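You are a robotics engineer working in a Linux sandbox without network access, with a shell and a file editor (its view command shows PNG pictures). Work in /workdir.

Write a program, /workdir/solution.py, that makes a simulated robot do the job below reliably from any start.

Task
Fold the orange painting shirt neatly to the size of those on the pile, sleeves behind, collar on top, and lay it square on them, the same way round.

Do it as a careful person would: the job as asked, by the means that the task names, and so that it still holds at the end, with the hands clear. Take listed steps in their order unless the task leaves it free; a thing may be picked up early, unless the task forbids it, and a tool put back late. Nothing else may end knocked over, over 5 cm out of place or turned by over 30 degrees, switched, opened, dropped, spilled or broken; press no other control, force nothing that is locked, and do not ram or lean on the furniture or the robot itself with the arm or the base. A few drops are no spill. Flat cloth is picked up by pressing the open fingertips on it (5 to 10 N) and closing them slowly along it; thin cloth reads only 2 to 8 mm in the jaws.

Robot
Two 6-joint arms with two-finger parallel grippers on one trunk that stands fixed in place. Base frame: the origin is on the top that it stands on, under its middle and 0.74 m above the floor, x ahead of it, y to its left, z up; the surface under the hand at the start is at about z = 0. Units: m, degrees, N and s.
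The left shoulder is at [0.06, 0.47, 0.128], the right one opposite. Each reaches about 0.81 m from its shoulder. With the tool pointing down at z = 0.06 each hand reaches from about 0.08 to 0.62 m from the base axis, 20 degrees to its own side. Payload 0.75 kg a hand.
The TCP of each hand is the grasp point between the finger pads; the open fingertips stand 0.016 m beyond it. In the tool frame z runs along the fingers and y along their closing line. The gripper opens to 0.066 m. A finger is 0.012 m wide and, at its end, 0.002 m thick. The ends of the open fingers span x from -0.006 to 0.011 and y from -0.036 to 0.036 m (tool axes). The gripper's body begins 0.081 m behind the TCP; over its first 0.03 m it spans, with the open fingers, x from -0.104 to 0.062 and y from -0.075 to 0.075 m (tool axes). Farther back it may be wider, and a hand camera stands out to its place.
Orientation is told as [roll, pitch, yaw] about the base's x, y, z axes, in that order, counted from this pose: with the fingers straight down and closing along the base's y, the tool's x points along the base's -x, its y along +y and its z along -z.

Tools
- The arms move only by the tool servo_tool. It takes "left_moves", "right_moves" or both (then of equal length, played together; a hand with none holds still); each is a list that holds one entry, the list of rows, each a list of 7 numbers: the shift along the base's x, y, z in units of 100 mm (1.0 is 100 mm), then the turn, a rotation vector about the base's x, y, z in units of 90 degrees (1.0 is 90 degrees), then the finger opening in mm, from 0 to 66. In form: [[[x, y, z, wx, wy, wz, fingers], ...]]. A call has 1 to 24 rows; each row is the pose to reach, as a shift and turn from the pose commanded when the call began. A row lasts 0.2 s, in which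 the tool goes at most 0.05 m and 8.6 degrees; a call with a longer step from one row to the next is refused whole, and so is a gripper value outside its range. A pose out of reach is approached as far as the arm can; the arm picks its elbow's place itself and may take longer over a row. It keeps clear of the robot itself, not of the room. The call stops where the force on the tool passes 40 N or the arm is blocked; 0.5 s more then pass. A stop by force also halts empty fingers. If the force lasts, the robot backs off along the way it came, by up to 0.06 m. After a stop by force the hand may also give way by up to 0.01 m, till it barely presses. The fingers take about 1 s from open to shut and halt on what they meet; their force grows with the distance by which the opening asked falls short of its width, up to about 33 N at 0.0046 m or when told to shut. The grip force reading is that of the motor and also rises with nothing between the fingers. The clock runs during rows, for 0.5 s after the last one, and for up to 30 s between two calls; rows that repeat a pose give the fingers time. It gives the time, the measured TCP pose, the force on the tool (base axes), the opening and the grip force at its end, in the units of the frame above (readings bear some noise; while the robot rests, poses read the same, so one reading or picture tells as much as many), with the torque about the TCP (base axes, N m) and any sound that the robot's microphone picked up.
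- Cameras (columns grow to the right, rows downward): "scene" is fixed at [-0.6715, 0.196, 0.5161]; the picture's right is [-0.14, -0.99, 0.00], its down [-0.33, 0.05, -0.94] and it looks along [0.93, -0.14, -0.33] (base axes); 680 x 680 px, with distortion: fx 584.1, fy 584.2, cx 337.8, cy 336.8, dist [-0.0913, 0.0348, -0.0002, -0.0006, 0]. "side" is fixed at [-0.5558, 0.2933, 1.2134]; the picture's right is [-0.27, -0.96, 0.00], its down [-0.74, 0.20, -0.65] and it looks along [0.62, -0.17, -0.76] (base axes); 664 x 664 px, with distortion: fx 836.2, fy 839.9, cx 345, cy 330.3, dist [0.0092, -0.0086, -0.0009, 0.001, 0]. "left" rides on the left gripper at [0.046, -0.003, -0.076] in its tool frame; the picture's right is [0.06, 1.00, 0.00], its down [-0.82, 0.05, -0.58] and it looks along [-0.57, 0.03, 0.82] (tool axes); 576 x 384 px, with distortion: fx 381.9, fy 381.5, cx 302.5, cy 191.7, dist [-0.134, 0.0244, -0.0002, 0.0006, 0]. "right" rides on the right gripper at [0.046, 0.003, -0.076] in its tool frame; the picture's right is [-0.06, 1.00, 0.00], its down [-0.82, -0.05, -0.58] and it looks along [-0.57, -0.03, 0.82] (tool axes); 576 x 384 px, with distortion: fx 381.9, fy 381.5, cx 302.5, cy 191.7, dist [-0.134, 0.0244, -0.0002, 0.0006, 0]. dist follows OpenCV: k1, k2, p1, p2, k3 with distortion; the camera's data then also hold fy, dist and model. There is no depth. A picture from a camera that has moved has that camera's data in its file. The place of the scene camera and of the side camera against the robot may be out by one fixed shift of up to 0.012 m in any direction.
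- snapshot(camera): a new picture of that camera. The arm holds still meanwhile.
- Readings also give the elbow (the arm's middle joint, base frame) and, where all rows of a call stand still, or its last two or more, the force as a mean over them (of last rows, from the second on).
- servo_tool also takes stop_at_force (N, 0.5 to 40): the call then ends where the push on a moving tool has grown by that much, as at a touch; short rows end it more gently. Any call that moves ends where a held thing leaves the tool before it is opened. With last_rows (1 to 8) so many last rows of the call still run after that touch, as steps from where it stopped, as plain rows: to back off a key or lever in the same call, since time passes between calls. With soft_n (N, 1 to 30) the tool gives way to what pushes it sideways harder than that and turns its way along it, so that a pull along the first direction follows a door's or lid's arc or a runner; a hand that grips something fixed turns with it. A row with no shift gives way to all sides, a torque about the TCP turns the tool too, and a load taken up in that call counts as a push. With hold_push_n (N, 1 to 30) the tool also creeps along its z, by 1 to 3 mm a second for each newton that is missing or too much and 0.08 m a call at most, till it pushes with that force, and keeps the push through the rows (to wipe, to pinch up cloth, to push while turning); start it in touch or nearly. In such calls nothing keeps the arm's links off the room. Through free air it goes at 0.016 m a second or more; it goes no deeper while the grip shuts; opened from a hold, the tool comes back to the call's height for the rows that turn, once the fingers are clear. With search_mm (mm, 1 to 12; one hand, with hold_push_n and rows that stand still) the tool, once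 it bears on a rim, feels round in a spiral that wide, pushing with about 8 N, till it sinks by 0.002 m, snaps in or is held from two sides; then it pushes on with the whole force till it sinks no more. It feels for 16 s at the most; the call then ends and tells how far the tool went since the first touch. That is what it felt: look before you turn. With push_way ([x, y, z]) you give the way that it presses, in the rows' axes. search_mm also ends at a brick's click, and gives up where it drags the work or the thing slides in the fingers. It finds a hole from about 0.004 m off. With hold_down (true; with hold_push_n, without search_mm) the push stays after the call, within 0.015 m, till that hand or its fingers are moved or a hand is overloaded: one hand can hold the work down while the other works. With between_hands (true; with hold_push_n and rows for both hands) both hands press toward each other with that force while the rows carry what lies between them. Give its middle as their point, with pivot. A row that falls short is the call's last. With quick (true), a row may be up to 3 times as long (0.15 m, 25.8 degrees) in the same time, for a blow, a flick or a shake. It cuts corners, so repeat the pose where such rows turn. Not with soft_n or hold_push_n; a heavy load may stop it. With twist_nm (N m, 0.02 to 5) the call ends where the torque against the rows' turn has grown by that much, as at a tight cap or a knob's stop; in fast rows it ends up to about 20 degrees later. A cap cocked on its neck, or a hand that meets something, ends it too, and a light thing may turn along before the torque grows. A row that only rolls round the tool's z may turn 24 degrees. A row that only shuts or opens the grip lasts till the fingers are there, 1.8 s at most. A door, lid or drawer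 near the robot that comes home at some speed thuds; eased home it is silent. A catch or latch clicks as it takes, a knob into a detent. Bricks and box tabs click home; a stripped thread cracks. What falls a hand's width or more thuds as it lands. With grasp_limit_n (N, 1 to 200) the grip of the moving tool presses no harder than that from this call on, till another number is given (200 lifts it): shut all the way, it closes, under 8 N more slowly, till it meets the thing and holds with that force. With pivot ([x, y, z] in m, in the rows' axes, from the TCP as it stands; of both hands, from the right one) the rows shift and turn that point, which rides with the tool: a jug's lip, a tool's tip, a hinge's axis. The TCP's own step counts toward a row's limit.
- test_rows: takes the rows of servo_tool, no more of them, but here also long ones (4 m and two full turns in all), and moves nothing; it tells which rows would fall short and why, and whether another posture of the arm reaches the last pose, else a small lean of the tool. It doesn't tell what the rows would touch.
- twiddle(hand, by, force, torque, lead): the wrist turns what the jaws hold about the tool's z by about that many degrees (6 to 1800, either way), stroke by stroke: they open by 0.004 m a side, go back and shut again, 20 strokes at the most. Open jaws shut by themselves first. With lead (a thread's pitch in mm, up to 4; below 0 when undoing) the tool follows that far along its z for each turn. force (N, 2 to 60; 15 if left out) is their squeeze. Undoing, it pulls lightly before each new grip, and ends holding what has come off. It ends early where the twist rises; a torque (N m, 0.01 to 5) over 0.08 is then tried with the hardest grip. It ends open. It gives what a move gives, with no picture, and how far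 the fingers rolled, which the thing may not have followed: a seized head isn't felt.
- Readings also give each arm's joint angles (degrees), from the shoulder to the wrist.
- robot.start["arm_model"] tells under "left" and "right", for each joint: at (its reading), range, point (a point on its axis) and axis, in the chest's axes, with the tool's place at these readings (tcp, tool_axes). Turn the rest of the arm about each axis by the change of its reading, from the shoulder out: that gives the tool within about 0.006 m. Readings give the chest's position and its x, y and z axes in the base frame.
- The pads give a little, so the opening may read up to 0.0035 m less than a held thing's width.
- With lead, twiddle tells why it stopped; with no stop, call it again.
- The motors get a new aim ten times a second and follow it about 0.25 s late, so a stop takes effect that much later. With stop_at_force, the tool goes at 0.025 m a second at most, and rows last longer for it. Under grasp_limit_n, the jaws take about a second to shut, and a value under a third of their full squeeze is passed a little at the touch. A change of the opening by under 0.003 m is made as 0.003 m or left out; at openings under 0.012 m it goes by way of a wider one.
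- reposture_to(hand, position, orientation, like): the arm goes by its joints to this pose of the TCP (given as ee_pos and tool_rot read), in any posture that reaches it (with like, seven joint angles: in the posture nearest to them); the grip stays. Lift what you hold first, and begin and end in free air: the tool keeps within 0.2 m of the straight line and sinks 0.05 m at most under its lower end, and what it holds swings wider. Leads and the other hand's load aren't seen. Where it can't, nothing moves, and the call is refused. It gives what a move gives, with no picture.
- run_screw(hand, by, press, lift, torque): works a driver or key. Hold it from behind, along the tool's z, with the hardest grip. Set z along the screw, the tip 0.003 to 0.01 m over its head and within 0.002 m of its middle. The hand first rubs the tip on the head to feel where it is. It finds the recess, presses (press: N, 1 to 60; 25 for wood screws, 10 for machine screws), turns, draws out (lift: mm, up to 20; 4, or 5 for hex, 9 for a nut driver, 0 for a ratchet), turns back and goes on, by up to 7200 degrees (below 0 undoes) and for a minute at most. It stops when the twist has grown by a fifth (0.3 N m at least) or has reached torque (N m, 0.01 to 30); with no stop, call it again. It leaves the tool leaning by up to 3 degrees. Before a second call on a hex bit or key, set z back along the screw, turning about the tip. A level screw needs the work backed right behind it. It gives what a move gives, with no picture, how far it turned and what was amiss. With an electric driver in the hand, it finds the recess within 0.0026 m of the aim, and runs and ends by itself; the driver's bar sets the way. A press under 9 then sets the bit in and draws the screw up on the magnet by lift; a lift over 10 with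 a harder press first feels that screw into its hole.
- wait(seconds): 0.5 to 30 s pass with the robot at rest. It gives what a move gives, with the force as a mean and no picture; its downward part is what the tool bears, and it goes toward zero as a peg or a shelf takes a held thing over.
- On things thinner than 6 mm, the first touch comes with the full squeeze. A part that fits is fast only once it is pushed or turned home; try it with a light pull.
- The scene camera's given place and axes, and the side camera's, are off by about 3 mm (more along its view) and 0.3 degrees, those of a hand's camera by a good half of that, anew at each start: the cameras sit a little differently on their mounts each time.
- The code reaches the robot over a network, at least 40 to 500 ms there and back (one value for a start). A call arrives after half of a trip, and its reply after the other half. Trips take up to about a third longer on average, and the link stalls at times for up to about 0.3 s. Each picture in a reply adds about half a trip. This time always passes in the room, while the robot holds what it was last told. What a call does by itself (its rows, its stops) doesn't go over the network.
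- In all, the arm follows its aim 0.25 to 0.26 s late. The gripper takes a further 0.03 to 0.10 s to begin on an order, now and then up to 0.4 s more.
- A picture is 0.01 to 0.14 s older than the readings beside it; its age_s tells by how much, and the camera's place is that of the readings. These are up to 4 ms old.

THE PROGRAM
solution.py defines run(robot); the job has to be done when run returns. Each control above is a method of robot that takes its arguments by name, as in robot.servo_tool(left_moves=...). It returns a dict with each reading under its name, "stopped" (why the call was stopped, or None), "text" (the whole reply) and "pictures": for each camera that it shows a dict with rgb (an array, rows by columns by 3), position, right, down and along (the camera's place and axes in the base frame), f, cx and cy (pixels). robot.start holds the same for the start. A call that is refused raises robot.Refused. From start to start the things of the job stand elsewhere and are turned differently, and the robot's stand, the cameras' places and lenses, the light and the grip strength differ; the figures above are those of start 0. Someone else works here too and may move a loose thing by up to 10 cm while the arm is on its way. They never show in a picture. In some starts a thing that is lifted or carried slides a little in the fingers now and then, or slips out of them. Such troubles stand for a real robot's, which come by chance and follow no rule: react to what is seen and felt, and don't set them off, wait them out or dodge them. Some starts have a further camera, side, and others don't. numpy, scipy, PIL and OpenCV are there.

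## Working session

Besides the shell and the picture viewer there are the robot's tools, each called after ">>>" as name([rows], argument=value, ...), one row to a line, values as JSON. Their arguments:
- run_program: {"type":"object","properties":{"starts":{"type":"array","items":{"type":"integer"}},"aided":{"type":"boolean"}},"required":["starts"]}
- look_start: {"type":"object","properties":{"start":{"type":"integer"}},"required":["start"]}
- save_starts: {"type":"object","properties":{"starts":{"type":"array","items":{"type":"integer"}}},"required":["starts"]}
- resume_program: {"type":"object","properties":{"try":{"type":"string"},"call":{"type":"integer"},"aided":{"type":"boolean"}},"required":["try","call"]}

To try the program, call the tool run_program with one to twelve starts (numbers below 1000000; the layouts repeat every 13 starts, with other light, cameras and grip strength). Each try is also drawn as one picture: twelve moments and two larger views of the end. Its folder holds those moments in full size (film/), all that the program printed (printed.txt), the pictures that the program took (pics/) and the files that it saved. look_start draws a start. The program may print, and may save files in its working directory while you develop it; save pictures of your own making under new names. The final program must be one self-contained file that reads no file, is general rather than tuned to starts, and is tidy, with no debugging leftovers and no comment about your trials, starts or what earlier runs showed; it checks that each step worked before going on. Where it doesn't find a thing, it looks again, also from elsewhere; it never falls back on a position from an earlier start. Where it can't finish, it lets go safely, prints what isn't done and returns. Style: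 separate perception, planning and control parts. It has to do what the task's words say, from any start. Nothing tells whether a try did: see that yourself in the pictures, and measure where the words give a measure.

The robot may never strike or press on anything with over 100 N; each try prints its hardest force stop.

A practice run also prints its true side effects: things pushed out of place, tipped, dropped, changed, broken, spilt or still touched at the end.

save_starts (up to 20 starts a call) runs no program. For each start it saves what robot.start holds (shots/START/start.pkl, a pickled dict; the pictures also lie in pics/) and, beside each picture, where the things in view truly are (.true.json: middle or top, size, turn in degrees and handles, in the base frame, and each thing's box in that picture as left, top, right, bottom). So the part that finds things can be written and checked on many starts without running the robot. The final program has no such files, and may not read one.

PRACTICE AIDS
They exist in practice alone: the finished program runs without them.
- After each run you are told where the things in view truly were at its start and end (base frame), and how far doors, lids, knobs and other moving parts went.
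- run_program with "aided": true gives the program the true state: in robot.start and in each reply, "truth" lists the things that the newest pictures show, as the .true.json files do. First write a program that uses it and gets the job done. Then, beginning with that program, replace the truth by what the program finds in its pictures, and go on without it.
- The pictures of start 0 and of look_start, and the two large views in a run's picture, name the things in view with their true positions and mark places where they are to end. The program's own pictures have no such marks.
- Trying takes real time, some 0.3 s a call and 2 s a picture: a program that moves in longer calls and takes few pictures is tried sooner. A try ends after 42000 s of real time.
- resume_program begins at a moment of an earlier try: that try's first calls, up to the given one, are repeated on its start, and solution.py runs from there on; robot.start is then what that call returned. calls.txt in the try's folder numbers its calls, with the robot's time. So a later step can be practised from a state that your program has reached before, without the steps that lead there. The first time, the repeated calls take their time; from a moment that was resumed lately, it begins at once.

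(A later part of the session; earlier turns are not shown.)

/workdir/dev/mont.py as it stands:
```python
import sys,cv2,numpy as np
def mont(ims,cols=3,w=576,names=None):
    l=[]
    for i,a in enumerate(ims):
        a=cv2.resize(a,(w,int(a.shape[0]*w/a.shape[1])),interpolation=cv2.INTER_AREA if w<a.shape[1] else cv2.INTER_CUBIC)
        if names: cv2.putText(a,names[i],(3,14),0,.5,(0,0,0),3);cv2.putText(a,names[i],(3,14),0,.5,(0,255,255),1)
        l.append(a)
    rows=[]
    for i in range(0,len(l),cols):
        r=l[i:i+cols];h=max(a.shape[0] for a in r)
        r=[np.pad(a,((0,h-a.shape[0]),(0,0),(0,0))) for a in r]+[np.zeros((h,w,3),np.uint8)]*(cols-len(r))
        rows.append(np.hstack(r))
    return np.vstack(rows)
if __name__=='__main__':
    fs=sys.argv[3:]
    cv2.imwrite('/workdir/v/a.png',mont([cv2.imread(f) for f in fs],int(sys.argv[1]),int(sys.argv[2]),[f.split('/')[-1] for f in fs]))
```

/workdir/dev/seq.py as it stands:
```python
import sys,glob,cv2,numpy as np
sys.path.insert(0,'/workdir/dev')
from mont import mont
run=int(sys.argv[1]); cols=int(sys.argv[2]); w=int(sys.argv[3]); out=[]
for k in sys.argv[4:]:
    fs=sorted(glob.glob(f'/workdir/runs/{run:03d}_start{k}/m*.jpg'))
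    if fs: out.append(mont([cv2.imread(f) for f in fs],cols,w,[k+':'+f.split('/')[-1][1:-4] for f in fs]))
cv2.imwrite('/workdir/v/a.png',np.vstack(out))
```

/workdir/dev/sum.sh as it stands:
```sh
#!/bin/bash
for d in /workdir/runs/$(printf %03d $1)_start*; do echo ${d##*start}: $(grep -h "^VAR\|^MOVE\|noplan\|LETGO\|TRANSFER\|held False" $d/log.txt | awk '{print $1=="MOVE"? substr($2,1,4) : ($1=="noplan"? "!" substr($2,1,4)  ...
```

```bash
cd /workdir; dev/sum.sh 22 900; grep -H "^HEM\|^PACKET\|^TOP\|^STACKED\|MOVE refold\|^STRIP" runs/022_*/log.txt | sed 's#runs/022_start##; s#/log.txt##; s/{.*//; s/  */ /g; s/tips.*widths/w/' | cut -c1-230
```

```text
65: floor=0.016 toe=0.2 last=(0.06,0.118) draw draw stre spre side [ a side did not stay folded in] spre spre spre spre draw stre spre spre spre spre draw stre
66: floor=0.009 toe=0.2 last=(0.06,0.118) draw draw stre draw draw stre spre spre spre spre draw stre spre side side towi !half half !carr [ the right hand cannot follow the path] draw draw
67: floor=0.016 toe=0.3 last=(0.06,0.118) draw draw stre [ a move was cut short (it fell short)] spre spre side side towi !half half MISS !half half carr MISS carr [ the shirt does not lie square on the pile] clea draw draw stre spre spre side side
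68: floor=0.016 toe=0.3 last=(0.06,0.118) draw draw stre spre spre side side towi half [ the shirt is not folded like the others] draw draw stre MISS stre draw stre spre spre side side towi !half half MISS !half half
69: floor=0.009 toe=0.2 last=(0.085,0.118) draw draw stre draw draw stre spre side side towi half carr [ the shirt does not lie square on the pile] clea draw draw stre draw draw
70: floor=0.009 toe=0.3 last=(0.085,0.118) draw draw stre [ a move was cut short (stopped in row 19 (left hand): the arm was bloc] spre MISS spre spre spre spre draw stre [ a move was cut short (stopped in row 18 (left hand): the arm was bloc] spre spre side side [ a side did not stay folded in] draw stre
71: floor=0.016 toe=0.3 last=(0.085,0.118) draw draw stre spre spre spre side side towi !half half MISS half [ the cloth slipped out of the fingers] draw stre spre spre spre spre draw stre [ a move was cut short (it fell short)]
72: floor=0.009 toe=0.2 last=(0.085,0.118) draw draw stre spre spre side side [ a side did not stay folded in] draw stre spre spre spre spre side side towi !half half carr
74: floor=0.009 toe=0.3 last=(0.06,0.118) draw draw stre spre spre side side towi !half half carr MISS carr [ again] clea draw draw stre draw stre spre spre
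75: floor=0.016 toe=0.2 last=(0.085,0.118) draw draw stre spre spre spre spre draw stre spre spre spre spre side side towi half MISS !half half MISS !half half [ the shirt is not where it was left] draw
76: floor=0.016 toe=0.2 last=(0.06,0.118) draw draw stre spre spre spre side side towi half MISS half MISS half carr MISS [ the shirt is not folded like the others] draw MISS draw draw stre spre spre spre spre
77: floor=0.009 toe=0.3 last=(0.085,0.118) draw draw stre spre spre side [ a side did not stay folded in] draw stre spre [ a move was cut short (it fell short)] MISS draw !stre !stre !stre !stre !stre !stre !stre !stre !stre !stre !stre !stre !draw !draw draw stre [ the cloth slipped out of the fingers] [ the shirt was not found] [ the shirt was not found] [ the shirt was not found] [ the shirt was not found] [ the shirt was not found] [ the shirt was not found] [ the shirt was not found] [ the shirt was not found] [ the shirt was not found] [ the shirt was not found] [ the shirt was not found] [ the shirt was not found] [ the shirt was not found]
66:STRIP [ 0.217 -0.104] 86.9 L 0.428 W 0.179 bulge 0.003 w [0.18 0.179 0.177]
66:HEM [-0.0085 -0.0045] 1.1 true [-0.0034 -0.0458 -0.004 0.0102]
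66:PACKET True True [0.215 0.12 ] -94.0 L 0.236 W 0.192 bulge 0.002 w [0.189 0.196 0.174] flower [0.0662 0.0027] ang 4.7 skew 0.025 stray 0.002 gap 0.055 [ 0.174 0.0392 0.1752 -0.0209]
67:STRIP [0.235 0.073] -96.9 L 0.436 W 0.168 bulge 0.003 w [0.162 0.17 0.17 ]
67:HEM [-0.0158 -0.0021] 0.4 true [-0.0091 -0.0126 0.0004 0.0075]
67:PACKET True True [ 0.185 -0.114] 79.8 L 0.252 W 0.178 bulge 0.003 w [0.18 0.179 0.172] flower [0.0825 0.002 ] ang 0.8 skew 0.011 stray 0.001 gap 0.017 [ 0.1589 0.0043 0.1491 -0.0147]
67:PACKET True True [ 0.189 -0.112] 81.4 L 0.251 W 0.171 bulge 0.006 w [0.177 0.167 0.175] flower [0.0808 0.0012] ang -0.4 skew 0.002 stray 0.004 gap 0.016 [ 0.1587 0.0011 0.1468 -0.0138]
67:TOP overhang 0.03 shift [-0.0024 0.0027] turn 3.5 gaps 0.018
67:STRIP [0.219 0.074] -94.6 L 0.431 W 0.177 bulge 0.004 w [0.168 0.178 0.174]
68:STRIP [ 0.211 -0.108] 87.7 L 0.432 W 0.185 bulge 0.006 w [0.153 0.187 0.19 ]
68:HEM [0.0075 0.0191] -3.8 true [ 0.034 -0.0009 0.0375 0.0231]
68:PACKET False True [0.198 0.097] -93.4 L 0.234 W 0.195 bulge 0.003 w [0.195 0.197 0.189] flower [ 0.0759 -0.0017] ang 6.6 skew -0.005 stray 0.020 gap 0.066 [ 0.1613 0.0159 0.1417 -0.0073]
68:STRIP [ 0.205 -0.109] 87.0 L 0.434 W 0.178 bulge 0.003 w [0.166 0.177 0.18 ]
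68:HEM [-0.001 0.0114] -5.0 true [ 0.0092 -0.0039 0.0082 0.0411]
68:PACKET True True [0.2 0.082] -97.1 L 0.237 W 0.180 bulge 0.005 w [0.184 0.178 0.164] flower [ 0.0807 -0.0048] ang 4.7 skew 0.003 stray 0.016 gap 0.063 [ 0.1454 0.0177 0.1487 -0.0252]
69:STRIP [ 0.211 -0.061] 87.6 L 0.431 W 0.179 bulge 0.005 w [0.155 0.179 0.181]
69:HEM [0.0275 0.0277] -10.5 true [0.0273 0.0074 0.0571 0.0759]
69:PACKET True True [0.215 0.174] -100.3 L 0.233 W 0.194 bulge 0.004 w [0.19 0.2 0.18] flower [ 0.0733 -0.0028] ang 5.8 skew 0.004 stray 0.015 gap 0.042 [ 0.1656 0.0159 0.1467 -0.0373]
69:TOP overhang 0.018 shift [-0.0014 -0.0043] turn 3.2 gaps 0.013
71:STRIP [0.218 0.093] -92.2 L 0.437 W 0.176 bulge 0.004 w [0.169 0.177 0.179]
72:STRIP [ 0.198 -0.096] 90.2 L 0.434 W 0.177 bulge 0.002 w [0.151 0.177 0.181]
72:HEM [0.0009 0.018 ] -5.1 true [0.0133 0.0162 0.0185 0.0422]
72:PACKET True True [0.193 0.161] -95.4 L 0.225 W 0.187 bulge 0.001 w [0.188 0.188 0.18 ] flower [0.0634 0.0004] ang 3.8 skew 0.015 stray 0.010 gap 0.065 [ 0.1651 0.0062 0.1633 -0.0171]
72:TOP overhang 0.01 shift [0.0028 0.0017] turn -3.3 gaps 0.009
72:STACKED 18 
74:STRIP [ 0.215 -0.099] 87.9 L 0.418 W 0.187 bulge 0.004 w [0.169 0.187 0.175]
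74:HEM [-0.0081 0.0009] -2.9 true [ 0.003 -0.0489 0.0048 0.0503]
74:PACKET True True [0.229 0.099] -97.2 L 0.235 W 0.192 bulge 0.004 w [0.193 0.19 0.181] flower [ 0.0646 -0.0224] ang 7.6 skew 0.010 stray 0.006 gap 0.049 [ 0.1722 0.0483 0.1799 -0.0536]
74:PACKET True True [0.229 0.095] -96.8 L 0.230 W 0.186 bulge 0.008 w [0.074 0.182 0.17 ] flower [ 0.0649 -0.0206] ang 7.9 skew 0.007 stray 0.010 gap 0.050 [ 0.1726 0.0463 0.175 -0.0581]
74:TOP overhang 0.009 shift [-0.0022 0.0055] turn 4.2 gaps 0.016
74:STACKED 11 
75:STRIP [ 0.221 -0.066] 89.9 L 0.438 W 0.171 bulge 0.004 w [0.153 0.172 0.171]
75:HEM [-0.007 0.0141] -5.5 true [ 0.0056 -0.0025 0.0129 0.0501]
76:STRIP [0.216 0.059] -91.5 L 0.429 W 0.171 bulge 0.006 w [0.143 0.173 0.177]
76:HEM [ 0.0023 -0.0221] 5.0 true [ 0.0205 -0.0594 0.0461 0.0278]
76:PACKET True True [ 0.173 -0.18 ] 91.6 L 0.236 W 0.183 bulge 0.010 w [0.189 0.181 0.172] flower [0.0749 0.0197] ang -5.8 skew -0.004 stray 0.010 gap 0.044 [ 0.1651 0.0346 0.1262 -0.0333]
76:PACKET False True [ 0.166 -0.18 ] 90.6 L 0.240 W 0.172 bulge 0.013 w [0.187 0.166 0.167] flower [0.0783 0.0168] ang -3.6 skew -0.002 stray 0.010 gap 0.041 [ 0.1651 0.0295 0.1274 -0.0361]
```

```bash
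cd /workdir/dev; ./py seq.py 22 8 240 65 75
```

```text
(no output)
```

View /workdir/v/a.png

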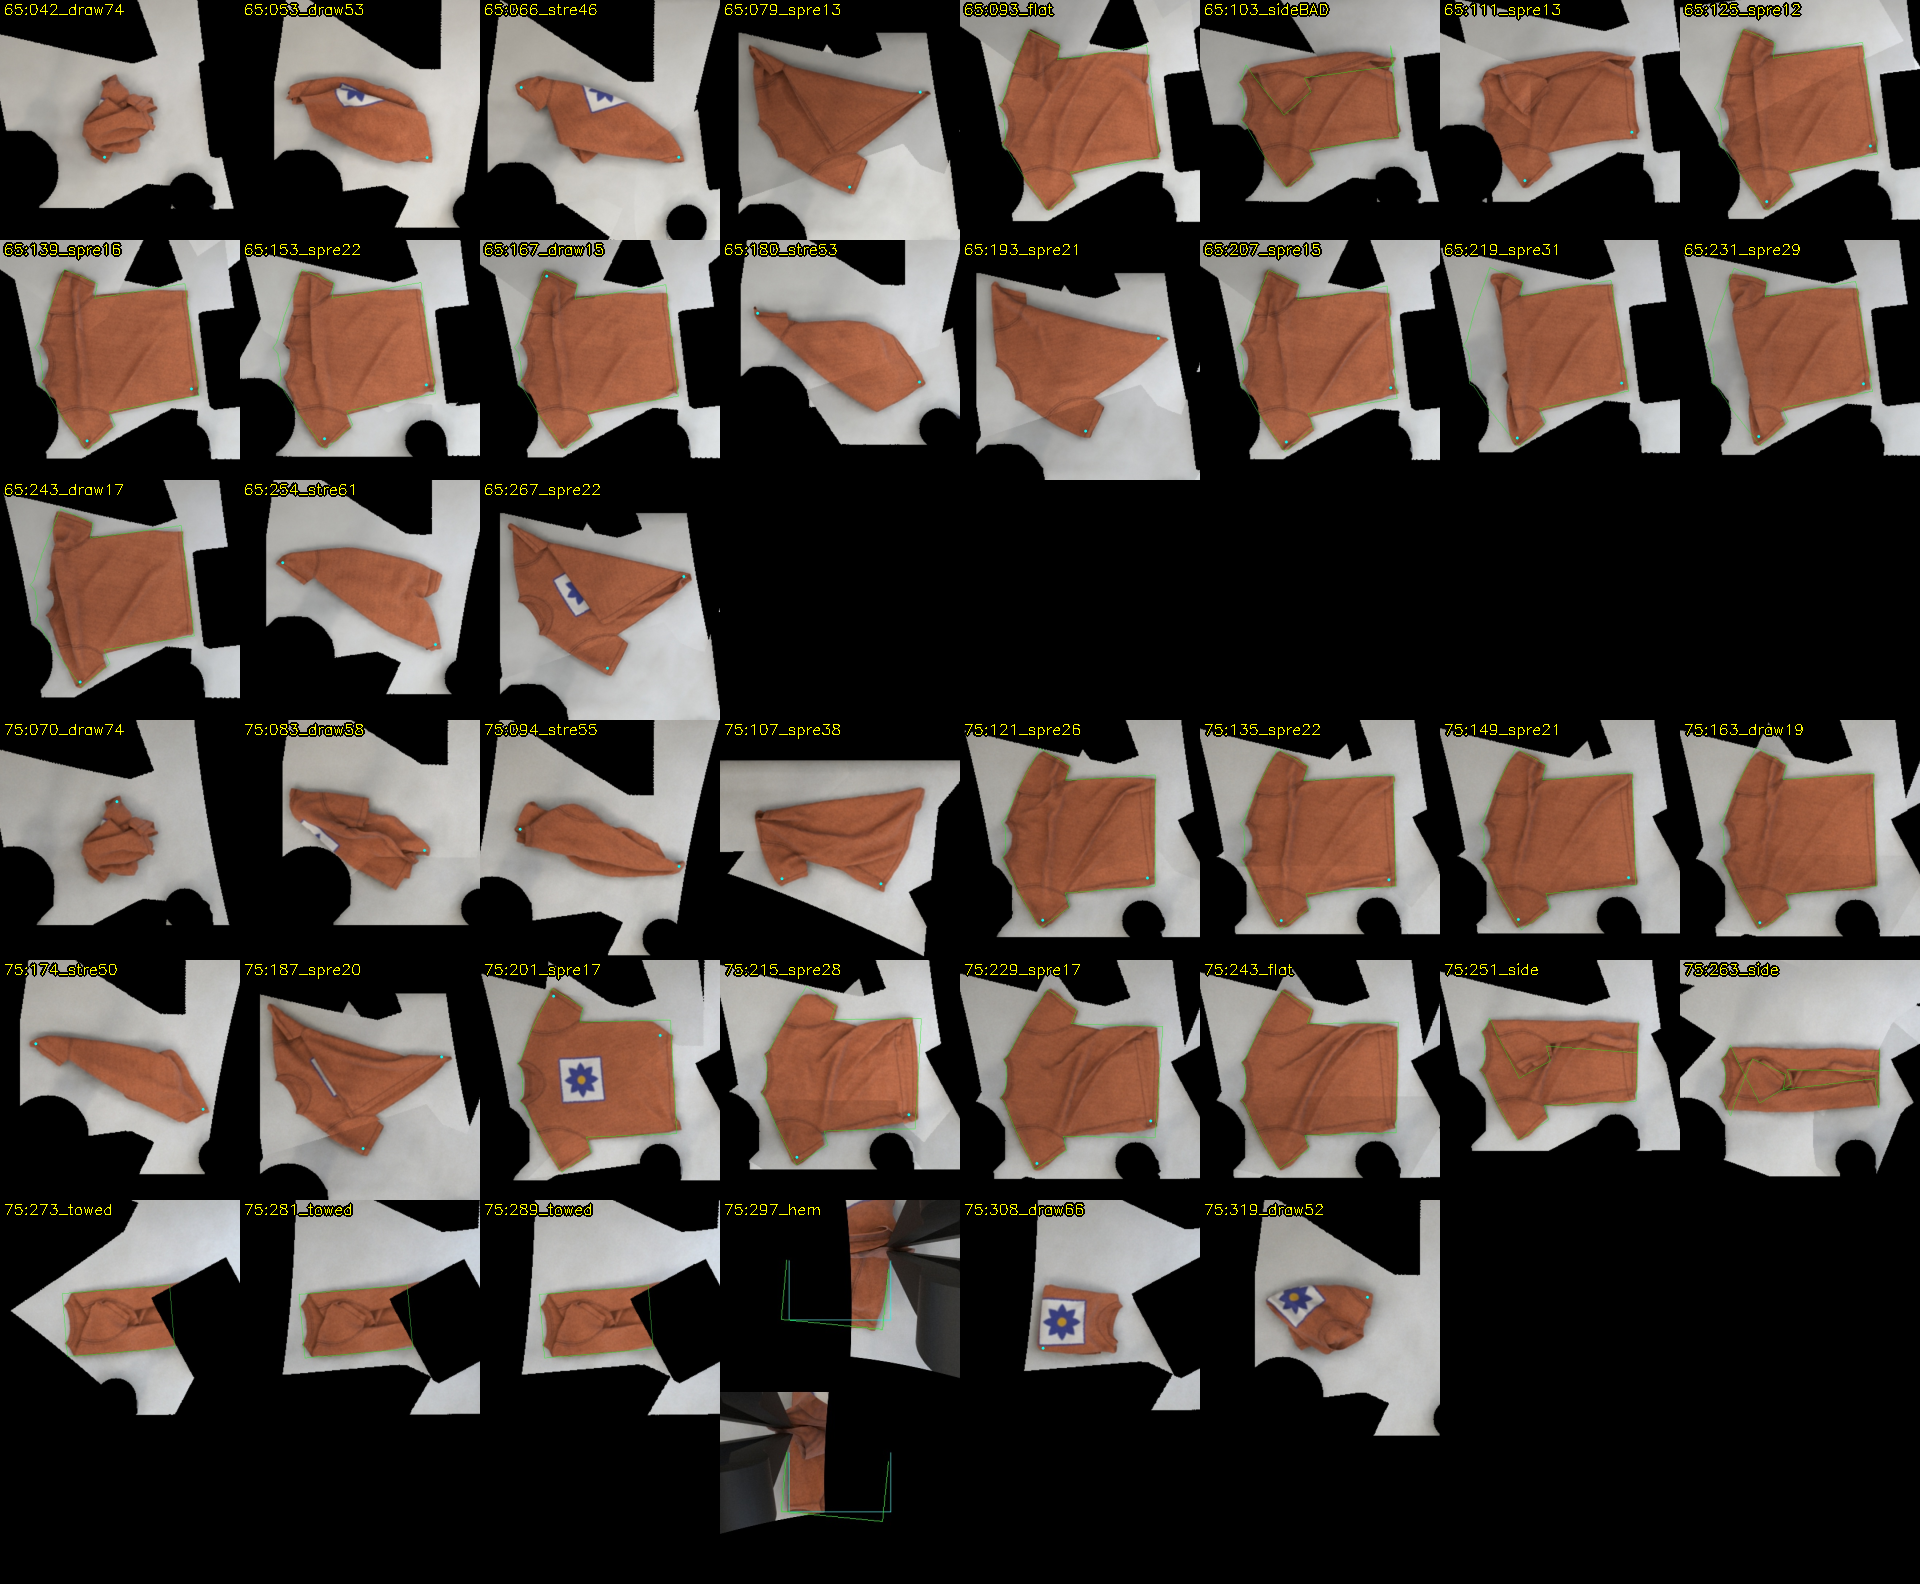

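```bash
cd /workdir; wc -l src/*; cat src/00_geometry.py src/10_seeing.py src/12_bench.py
```

```text
   202 src/00_geometry.py
   189 src/10_seeing.py
   125 src/12_bench.py
   329 src/14_shirt.py
   261 src/20_reach.py
   312 src/25_moves.py
   137 src/27_folds.py
   203 src/30_control.py
   258 src/40_job.py
  2016 total
"""Spread out a crumpled T-shirt, fold it like those on the pile and lay it on them."""
import contextlib
import copy
import itertools

import cv2
import numpy as np
from scipy import ndimage
from scipy.optimize import least_squares
from scipy.spatial import cKDTree
from scipy.spatial.transform import Rotation

# ======================================================================================
# Geometry: the arms and the cameras (metres and radians, base frame)
# ======================================================================================

HANDS = ("left", "right")
OTHER = {"left": "right", "right": "left"}
SIDE = {"left": 1.0, "right": -1.0}
SHOULDER = {hand: np.array([0.06, 0.47 * SIDE[hand], 0.1279]) for hand in HANDS}
UPPER_ARM, FOREARM, TOOL_LENGTH = 0.30594, 0.3, 0.1998
ELBOW_CRANK = np.radians(11.31)
# The wrist is kept bent one way, so that no path crosses its singular, straight posture.
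JOINT_MIN = np.radians([-60, -98, 22, -160, 12, -167])
JOINT_MAX = np.radians([150, 67, 168, 160, 121, 167])
TOOL_DOWN = np.diag([-1.0, 1.0, -1.0])
FINGERTIP = 0.016
MAST_FOOT, ARM_FOOT = 0.052, 0.108
# Balls (x, y, z, radius in the tool frame) that cover the gripper.
GRIPPER_BALLS = np.array([
    [0, 0, -0.01, 0.015], [0, 0, -0.05, 0.03], [0, 0.05, -0.097, 0.028], [0, -0.05, -0.097, 0.028],
    [-0.078, 0, -0.11, 0.038], [0.044, 0, -0.088, 0.022], [0, 0, -0.14, 0.042], [0, 0, -0.2, 0.042]])
BALL_RADII = np.r_[GRIPPER_BALLS[:, 3], 0.035, 0.035, 0.035, 0.05]
OPEN_HAND_RADII = np.r_[0.042, 0.055, BALL_RADII[2:]]
UP = np.array([0.0, 0.0, 1.0])


class Trouble(Exception):
    """A step could not be done."""


def norm(v):
    return np.linalg.norm(v, axis=-1)


def unit(v):
    return v / np.maximum(norm(v), 1e-9)[..., None]


def heading(angle):
    return np.stack([np.cos(angle), np.sin(angle)], -1)


def bearing(v):
    return np.arctan2(v[..., 1], v[..., 0])


def across(v):
    """The plane vector turned a quarter to the left."""
    return np.stack([-v[..., 1], v[..., 0]], -1)


def wrap(angle, period=2 * np.pi):
    return (angle + period / 2) % period - period / 2


def at_height(xy, z):
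    x, y, z = np.broadcast_arrays(np.asarray(xy)[..., 0], np.asarray(xy)[..., 1], z)
    return np.stack([x, y, z], -1).astype(float)


class Frame:
    """A place and a heading on the table, or an array of such."""

    def __init__(self, origin, angle):
        self.origin, self.angle = np.asarray(origin, float), np.asarray(angle, float)
        self.ahead = heading(self.angle)

    def turned(self, local):
        local = np.asarray(local, float)
        return local[..., :1] * self.ahead + local[..., 1:] * across(self.ahead)

    def to_table(self, local):
        return self.origin + self.turned(local)

    def to_local(self, xy):
        x, y = np.moveaxis(xy - self.origin, -1, 0)
        cos, sin = np.moveaxis(self.ahead, -1, 0)
        return np.stack([x * cos + y * sin, y * cos - x * sin], -1)

    def beyond(self, xy):
        """How far points lie ahead of the line that runs across the heading."""
        return self.to_local(xy)[..., 0]

    def mirror(self, xy):
        return xy - 2 * self.beyond(xy)[..., None] * self.ahead


def turn(axis, angle):
    """Rotation matrices about a coordinate axis (0, 1 or 2)."""
    angle = np.asarray(angle, float)
    i, j = (axis + 1) % 3, (axis + 2) % 3
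    matrix = np.zeros(angle.shape + (3, 3))
    matrix[..., axis, axis] = 1
    matrix[..., i, i] = matrix[..., j, j] = np.cos(angle)
    matrix[..., j, i] = np.sin(angle)
    matrix[..., i, j] = -np.sin(angle)
    return matrix


def turn_between(start, end):
    return Rotation.from_matrix(end @ np.swapaxes(start, -1, -2)).as_rotvec()


def arm_chain(hand, q):
    """Elbow, TCP and tool axes at the joint angles q."""
    sense = -SIDE[hand]
    swing = turn(2, sense * q[..., 0])
    elbow = SHOULDER[hand] + UPPER_ARM * (swing @ turn(1, q[..., 1] + ELBOW_CRANK))[..., 2]
    forearm = swing @ turn(1, q[..., 1] + q[..., 2])
    axes = forearm @ turn(2, sense * q[..., 3]) @ turn(1, q[..., 4]) @ turn(2, sense * q[..., 5])
    return elbow, elbow + FOREARM * forearm[..., 2] + TOOL_LENGTH * axes[..., 2], axes


def tool_pose(hand, q):
    return arm_chain(hand, q)[1:]


def joints_for(hand, tcp, axes):
    """Joint angles for tool poses, and whether the arm can take them."""
    sense = -SIDE[hand]
    wrist = tcp - TOOL_LENGTH * axes[..., 2] - SHOULDER[hand]
    span = np.maximum(norm(wrist), 1e-3)
    bend = np.arccos(np.clip((span ** 2 - UPPER_ARM ** 2 - FOREARM ** 2) / (2 * UPPER_ARM * FOREARM), -1, 1))
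    rise = np.arccos(np.clip((span ** 2 + UPPER_ARM ** 2 - FOREARM ** 2) / (2 * UPPER_ARM * span), -1, 1))
    upper = np.arctan2(norm(wrist[..., :2]), wrist[..., 2]) - rise
    swing = bearing(wrist)
    rest = np.swapaxes(turn(2, swing) @ turn(1, upper + bend), -1, -2) @ axes
    q = np.stack([sense * swing, upper - ELBOW_CRANK, bend + ELBOW_CRANK,
                  sense * np.arctan2(rest[..., 1, 2], rest[..., 0, 2]),
                  np.arccos(np.clip(rest[..., 2, 2], -1, 1)),
                  sense * np.arctan2(rest[..., 2, 1], -rest[..., 2, 0])], -1)
    return q, np.all((q > JOINT_MIN) & (q < JOINT_MAX), -1)


def tool_axes(yaw, lean):
    """Fingers that close level, across the heading yaw, and point down, tilted toward it by lean."""
    return turn(2, yaw) @ turn(1, np.pi - np.asarray(lean))


def arm_balls(hand, q):
    """Centres of the balls that cover the gripper and the forearm."""
    elbow, tcp, axes = arm_chain(hand, q)
    gripper = tcp[..., None, :] + GRIPPER_BALLS[:, :3] @ np.swapaxes(axes, -1, -2)
    wrist = gripper[..., -1:, :]
    forearm = wrist + (elbow[..., None, :] - wrist) * np.array([0.22, 0.45, 0.7, 1.0])[:, None]
    return np.concatenate([gripper, forearm], -2)


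def gap_between_arms(left_q, right_q):
    left, right = arm_balls("left", left_q), arm_balls("right", right_q)
    gaps = norm(left[..., :, None, :] - right[..., None, :, :]) - OPEN_HAND_RADII[:, None] - OPEN_HAND_RADII
    return gaps.min((-1, -2))


class View:
    """A picture from the camera on a hand whose joints read so, with the camera's place and lens."""

    def __init__(self, picture, hand, joints):
        self.rgb = np.ascontiguousarray(picture["rgb"], np.uint8)
        self.position = np.asarray(picture["position"], float)
        self.axes = np.column_stack([picture["right"], picture["down"], picture["along"]])
        self.focal = np.array([picture["f"], picture.get("fy", picture["f"])])
        self.centre = np.array([picture["cx"], picture["cy"]])
        self.distortion = np.asarray(picture.get("dist", np.zeros(5)), float)
        tcp, axes = tool_pose(hand, joints)
        self.hand, self.joints = hand, joints
        self.mount = axes.T @ (self.position - tcp), axes.T @ self.axes

    def correct(self, errors):
        """Move the camera to where it is with these errors of six joints and of its mount's turn."""
        tcp, axes = tool_pose(self.hand, self.joints + errors[:6])
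        self.position = tcp + axes @ self.mount[0]
        self.axes = axes @ cv2.Rodrigues(errors[6:9].copy())[0] @ self.mount[1]

    def project(self, points):
        local = (points - self.position) @ self.axes
        depth = np.maximum(local[..., 2], 1e-3)
        x, y = local[..., 0] / depth, local[..., 1] / depth
        k1, k2, p1, p2, k3 = self.distortion
        r2 = x * x + y * y
        gain = 1 + r2 * (k1 + r2 * (k2 + r2 * k3))
        bent = np.stack([x * gain + 2 * p1 * x * y + p2 * (r2 + 2 * x * x),
                         y * gain + 2 * p2 * x * y + p1 * (r2 + 2 * y * y)], -1)
        return np.where((r2 < 1.6)[..., None], bent * self.focal + self.centre, -1e4)

    def sample(self, points, image=None):
        """The picture (or an image of its size) at a grid of points; black where they are out of view."""
        pixels = self.project(points).astype(np.float32)
        return cv2.remap(self.rgb if image is None else image, pixels, None, cv2.INTER_LINEAR)


# ======================================================================================
# Perception: colours, the map of the table and the calibration of the arms
# ======================================================================================

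CELL = 0.002
MAP_ORIGIN = np.array([-0.26, -0.66])
MAP_SHAPE = (490, 660)
MAP_XY = MAP_ORIGIN + CELL * np.stack(np.indices(MAP_SHAPE), -1)


def to_cells(xy):
    return (np.asarray(xy)[..., :2] - MAP_ORIGIN) / CELL


def read_map(layer, xy):
    cells = to_cells(xy)
    return ndimage.map_coordinates(layer, cells.reshape(-1, 2).T, order=1, mode="nearest").reshape(cells.shape[:-1])


def polygon_mask(polygon):
    mask = np.zeros(MAP_SHAPE, np.uint8)
    cv2.fillPoly(mask, [np.rint(to_cells(polygon)[:, ::-1] * 8).astype(np.int32)], 1, shift=3)
    return mask > 0


def depth_inside(mask):
    """How far each cell lies inside the mask; below zero outside it."""
    inside = cv2.distanceTransform(mask.astype(np.uint8), cv2.DIST_L2, 5)
    outside = cv2.distanceTransform((~mask).astype(np.uint8), cv2.DIST_L2, 5)
    return CELL * np.where(mask, inside - 0.5, 0.5 - outside)


def disc(radius):
    return cv2.getStructuringElement(cv2.MORPH_ELLIPSE, (2 * radius + 1, 2 * radius + 1))


def morph(mask, operation, radius):
    return cv2.morphologyEx(mask.astype(np.uint8), operation, disc(radius)) > 0


def blobs(mask, least):
    """The connected parts of a mask that have at least so many cells, the largest first."""
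    _, labels, stats, _ = cv2.connectedComponentsWithStats(mask.astype(np.uint8))
    sizes = stats[1:, cv2.CC_STAT_AREA]
    return [labels == i + 1 for i in np.argsort(-sizes) if sizes[i] >= least]


def outline(mask):
    contours, _ = cv2.findContours(mask.astype(np.uint8), cv2.RETR_EXTERNAL, cv2.CHAIN_APPROX_NONE)
    return MAP_ORIGIN + CELL * max(contours, key=len)[:, 0, ::-1]


def hull(points):
    """The convex hull, counter-clockwise."""
    return cv2.convexHull(np.float32(points))[:, 0].astype(float)


def box(low, high):
    return np.array([[low[0], low[1]], [high[0], low[1]], [high[0], high[1]], [low[0], high[1]]])


def lattice(low, high, step):
    return np.stack(np.meshgrid(*[np.arange(a, b + step / 2, step) for a, b in zip(low, high)], indexing="ij"), -1)


def around(polygon, step):
    """Points all round a polygon, at most step apart."""
    return np.concatenate([np.linspace(a, b, int(np.ceil(norm(b - a) / step)), endpoint=False)
                           for a, b in zip(polygon, np.roll(polygon, -1, 0))])


class WhiteBalance:
    """Takes a camera's colour cast out of its pictures, going by the white table."""

    def __init__(self):
        self.casts = []

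    def apply(self, view):
        colours = view.sample(at_height(lattice([0.1, -0.5], [0.38, 0.5], 0.01), 0)).reshape(-1, 3).astype(float)
        colours = colours[colours.min(1) > 20]
        if len(colours) > 300:
            colours = colours[colours[:, 1] >= np.percentile(colours[:, 1], 60)]
            self.casts.append(np.median(colours / colours[:, 1:2], 0))
        if self.casts:
            view.rgb = np.clip(view.rgb / np.median(self.casts, 0), 0, 255).astype(np.uint8)


def is_orange(rgb):
    hue, saturation, value = cv2.split(cv2.cvtColor(rgb, cv2.COLOR_RGB2HSV))
    return ((hue < 14) | (hue > 176)) & (saturation > 80) & (value > 42)


def is_blue(rgb):
    red, green, blue = cv2.split(rgb.astype(np.float32))
    return (blue > 1.36 * green + 6) & (blue > 1.15 * red) & (blue > 70)


def clear_of_fingers(view):
    """Where the picture is not covered by the open fingers of its own hand (255), with a rim of zeros."""
    mask = np.zeros(view.rgb.shape[:2], np.uint8)
    mask[3:-3, 3:-3] = 255
    for finger in ([(0, 124), (184, 85), (190, 130), (92, 384), (0, 384)],
                   [(576, 145), (428, 100), (417, 144), (494, 384), (576, 384)]):
        corners = np.array(finger)
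        if view.hand == "right":
            corners[:, 0] = 606 - corners[:, 0]
            corners[corners[:, 0] == 30] += (-30, 9)
        cv2.fillPoly(mask, [corners.astype(np.int32)], 0)
    return mask


def find_flower(view, height, near=None):
    """The middle of the largest whole flower print on the plane at that height, or None."""
    rgb = view.sample(at_height(MAP_XY, height))
    for petals in blobs(is_blue(rgb), 300):
        heart = ndimage.binary_fill_holes(petals) & ~petals
        warmth = np.clip(rgb[..., 0].astype(float) - rgb[..., 2], 0, None)[heart]
        if petals.sum() > 3500 or (warmth > 40).sum() < 12:
            continue
        middle = np.average(MAP_XY[heart], axis=0, weights=warmth)
        if norm(middle - MAP_XY[petals].mean(0)) < 0.012 and (near is None or norm(middle - near) < 0.16):
            return middle
    return None


def print_marks(views, flower):
    """Three marks on the pile's print, and their pixels in each hand view that shows it."""
    half, step = 85, 0.001
    offsets = step * (np.stack(np.indices((2 * half + 1, 2 * half + 1))[::-1], -1) - half)
    patches = []
    for view in views:
        middle = find_flower(view, flower[2], flower[:2])
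        if middle is not None:
            points = at_height(middle + offsets, flower[2])
            shade = cv2.GaussianBlur(np.log(view.sample(points)[..., 1].astype(np.float32) + 5), (0, 0), 1.5)
            clear = (view.sample(points, clear_of_fingers(view)) == 255).astype(np.uint8)
            patches.append((unit(view.position - flower)[2] + clear[30:-30, 30:-30].mean(), view, middle, shade, clear))
    marks = np.array([[0, 0], [45, 0], [0, 45]])
    sightings = []
    if patches:
        template = max(patches, key=lambda patch: patch[0])[3][half - 44:half + 45, half - 44:half + 45].copy()
    for _, view, middle, shade, clear in patches:
        warp = np.float32([[1, 0, half - 44], [0, 1, half - 44]])
        try:
            match, warp = cv2.findTransformECC(template, shade, warp, cv2.MOTION_AFFINE, (3, 60, 1e-5), clear, 3)
        except cv2.error:
            continue
        if match > 0.9:
            found = (marks + 44) @ warp[:, :2].T + warp[:, 2] - half
            sightings.append((view, view.project(at_height(middle + step * found, flower[2]))))
    return at_height(step * marks, 0), sightings


def fit_joint_errors(views, flower):
    """The errors of the joint readings that make all views of the pile's print agree.

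    Gives the errors by hand, the print's place, and the views that agree with it.
    """
    spread = np.radians([1.0, 0.8, 0.6, 2.5, 2.0, 3.0, 0.15, 0.15, 0.15])
    values = np.zeros(27)

    def errors_of(values):
        return {"left": values[:9] * spread, "right": values[9:18] * spread}

    def misses(values):
        errors, shifts = errors_of(values), values[18:].reshape(3, 3)
        points = flower + 0.05 * shifts[0] + marks + 0.004 * shifts * [[0], [1], [1]]
        for view, _ in sightings:
            view.correct(errors[view.hand])
        return np.array([view.project(points) - pixels for view, pixels in sightings])

    def residuals(values):
        miss = misses(values)
        return np.r_[miss[:, 0].ravel() / 0.6, (miss[:, 1:] - miss[:, :1]).ravel() / 0.5, values]

    for _ in range(2):
        marks, sightings = print_marks(views, flower)
        if len(sightings) < 4:
            return errors_of(values), flower, []
        values[18:] = 0
        values = least_squares(residuals, values, max_nfev=6).x
        values = least_squares(residuals, values, loss="cauchy", f_scale=3, max_nfev=25).x
        agreeing = [view for (view, _), miss in zip(sightings, misses(values)) if norm(miss[0]) < 2.5]
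        flower = flower + 0.05 * values[18:21]
        for view in views:
            view.correct(errors_of(values)[view.hand])
    return errors_of(values), flower, agreeing


# ======================================================================================
# Perception: the pile and the table
# ======================================================================================

USUAL_PILE_HEIGHT = 0.036
FLOWER_TO_COLLAR = 0.18
# The rounded rear end and sides of a shirt on the pile reach this much farther than they are seen to from above.
ROUND_END, ROUND_SIDES = 0.013, 0.004
TABLE_HALF_WIDTH = 0.55


def find_chest(view, height, near=None):
    """The frame of a folded shirt's top (from its flower toward its collar), or None."""
    flower = find_flower(view, height, near)
    if flower is None:
        return None
    angles = np.radians(np.arange(0, 360, 2.5))
    rings = at_height(flower + np.arange(0.028, 0.042, 0.001)[:, None, None] * heading(angles), height)
    if view.sample(rings, clear_of_fingers(view)).min() < 255:
        return None
    petal = np.angle(-(view.sample(rings)[..., 1] * np.exp(8j * angles)).sum()) / 8
    frames = [Frame(flower, wrap(petal + i * np.pi / 4)) for i in range(8)]
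    shoulders = lattice([0.075, -0.065], [0.14, 0.065], 0.005)
    shares = [is_orange(view.sample(at_height(frame.to_table(shoulders), height))).mean() for frame in frames]
    return frames[np.argmax(shares)] if max(shares) > 0.85 else None


def measure_top(view, chest, height):
    """How far a folded shirt reaches behind its flower and how wide it is; None unless it is seen whole."""
    local = lattice([-0.12, -0.15], [0.22, 0.15], CELL)
    points = at_height(chest.to_table(local), height)
    cloth = blobs(is_orange(view.sample(points)), 1)[0]
    clear = view.sample(points, clear_of_fingers(view)) == 255
    if not ndimage.binary_erosion(clear, iterations=2)[cloth].all():
        return None
    band = cloth[np.abs(local[:, 0, 0] - 0.1) < 0.03]
    width = 2 * CELL * min(np.median(half.sum(1)) for half in np.array_split(band, 2, axis=1))
    return ROUND_END - np.percentile(local[cloth][:, 0], 0.3), ROUND_SIDES + width


class Pile:
    """The folded shirts. Their frame lies at the top one's flower and heads toward its collar."""

    def __init__(self, frame, height, tail, width):
        self.frame, self.height, self.tail, self.width = frame, height, tail, width
        self.length = tail + FLOWER_TO_COLLAR

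    def corners(self, margin=0.0):
        half = self.width / 2 + margin
        return self.frame.to_table(box([-self.tail - margin, -half], [FLOWER_TO_COLLAR + margin, half]))

    def distance(self, xy):
        middle = [(FLOWER_TO_COLLAR - self.tail) / 2, 0]
        excess = np.abs(self.frame.to_local(xy) - middle) - [self.length / 2, self.width / 2]
        return norm(np.maximum(excess, 0)) + np.minimum(excess.max(-1), 0)

    def shadow(self, view, height):
        """The cells of the plane at that height which the pile covers or hides from the camera."""
        corners, camera = self.corners(0.014), view.position
        cast = camera[:2] + (corners - camera[:2]) * (camera[2] - height) / (camera[2] - self.height)
        return polygon_mask(hull(np.vstack([corners, cast])))


def find_pile(views, height, near=None):
    """The pile, placed by the view that looks most steeply down on it, or None."""
    found = []
    for view in views:
        chest = find_chest(view, height, near)
        size = chest and measure_top(view, chest, height)
        if size and 0.02 < size[0] < 0.1 and 0.14 < size[1] < 0.25:
            found.append((unit(view.position - at_height(chest.origin, height))[2], chest, size))
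    if not found:
        return None
    _, chest, _ = max(found, key=lambda entry: entry[0])
    return Pile(chest, height, *np.percentile([size for _, _, size in found], 25, axis=0))


def find_table_ends(views):
    """The x of the table's back and front ends, each with whether a wall may stand there."""
    steps, counts, falls = (np.zeros(MAP_SHAPE[0]) for _ in range(3))
    points, rows = at_height(MAP_XY, 0), MAP_XY[:, 0, 0]
    for view in views:
        rgb = view.sample(points)
        usable = (view.sample(points, clear_of_fingers(view)) == 255) & ~is_orange(rgb)
        usable &= (unit(view.position - points)[..., 2] > 0.5) & (np.abs(MAP_XY[..., 1]) < 0.4)
        usable = morph(usable, cv2.MORPH_ERODE, 10)
        shade = cv2.blur(np.log(rgb.mean(-1) + 8), (9, 1))
        steps += (usable & (np.ptp([np.roll(shade, i, 0) for i in range(-3, 4)], axis=0) > 0.1)).sum(1)
        falls += (usable & (np.abs(np.roll(shade, 8, 0) - np.roll(shade, -8, 0)) > 0.5)).sum(1)
        counts += usable.sum(1)
    steps, falls = steps / (counts + 10), falls / (counts + 10)
    ends = []
    for outward in (np.nonzero(rows < -0.02)[0][::-1], np.nonzero(rows > 0.3)[0]):
        edge = outward[steps[outward] > 0.6]
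        if len(edge):
            edge = edge[np.abs(edge - edge[0]) <= 8]
            ends.append((rows[edge].mean(), falls[edge].mean() < 0.5))
        else:
            ends.append((rows[[outward[0], *outward[counts[outward] > 30]][-1]], True))
    return ends


class Bench:
    """The table with the pile. The folder is the hand on the free half, the stacker the one beside the pile."""

    def __init__(self, pile, ends):
        self.pile = pile
        (self.back, wall_behind), (self.front, wall_ahead) = ends
        self.walls = self.back - (0 if wall_behind else 0.2), self.front + (0 if wall_ahead else 0.25)
        self.folder = "left" if pile.corners().mean(0)[1] < 0 else "right"
        self.stacker = OTHER[self.folder]
        self.side = SIDE[self.folder]

    def on_table(self, xy):
        """How far points lie inside the table's rim."""
        x, y = np.moveaxis(xy, -1, 0)
        return np.minimum(np.minimum(x - self.back, self.front - x), TABLE_HALF_WIDTH - np.abs(y))

    def clearance(self, xy):
        """How far points are from what stands on the table or beside it."""
        return np.min([norm(xy) - MAST_FOOT, self.pile.distance(xy) - 0.012,
                       xy[..., 0] - self.walls[0], self.walls[1] - xy[..., 0],
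                       *[norm(xy - SHOULDER[hand][:2]) - ARM_FOOT for hand in HANDS]], 0)
```

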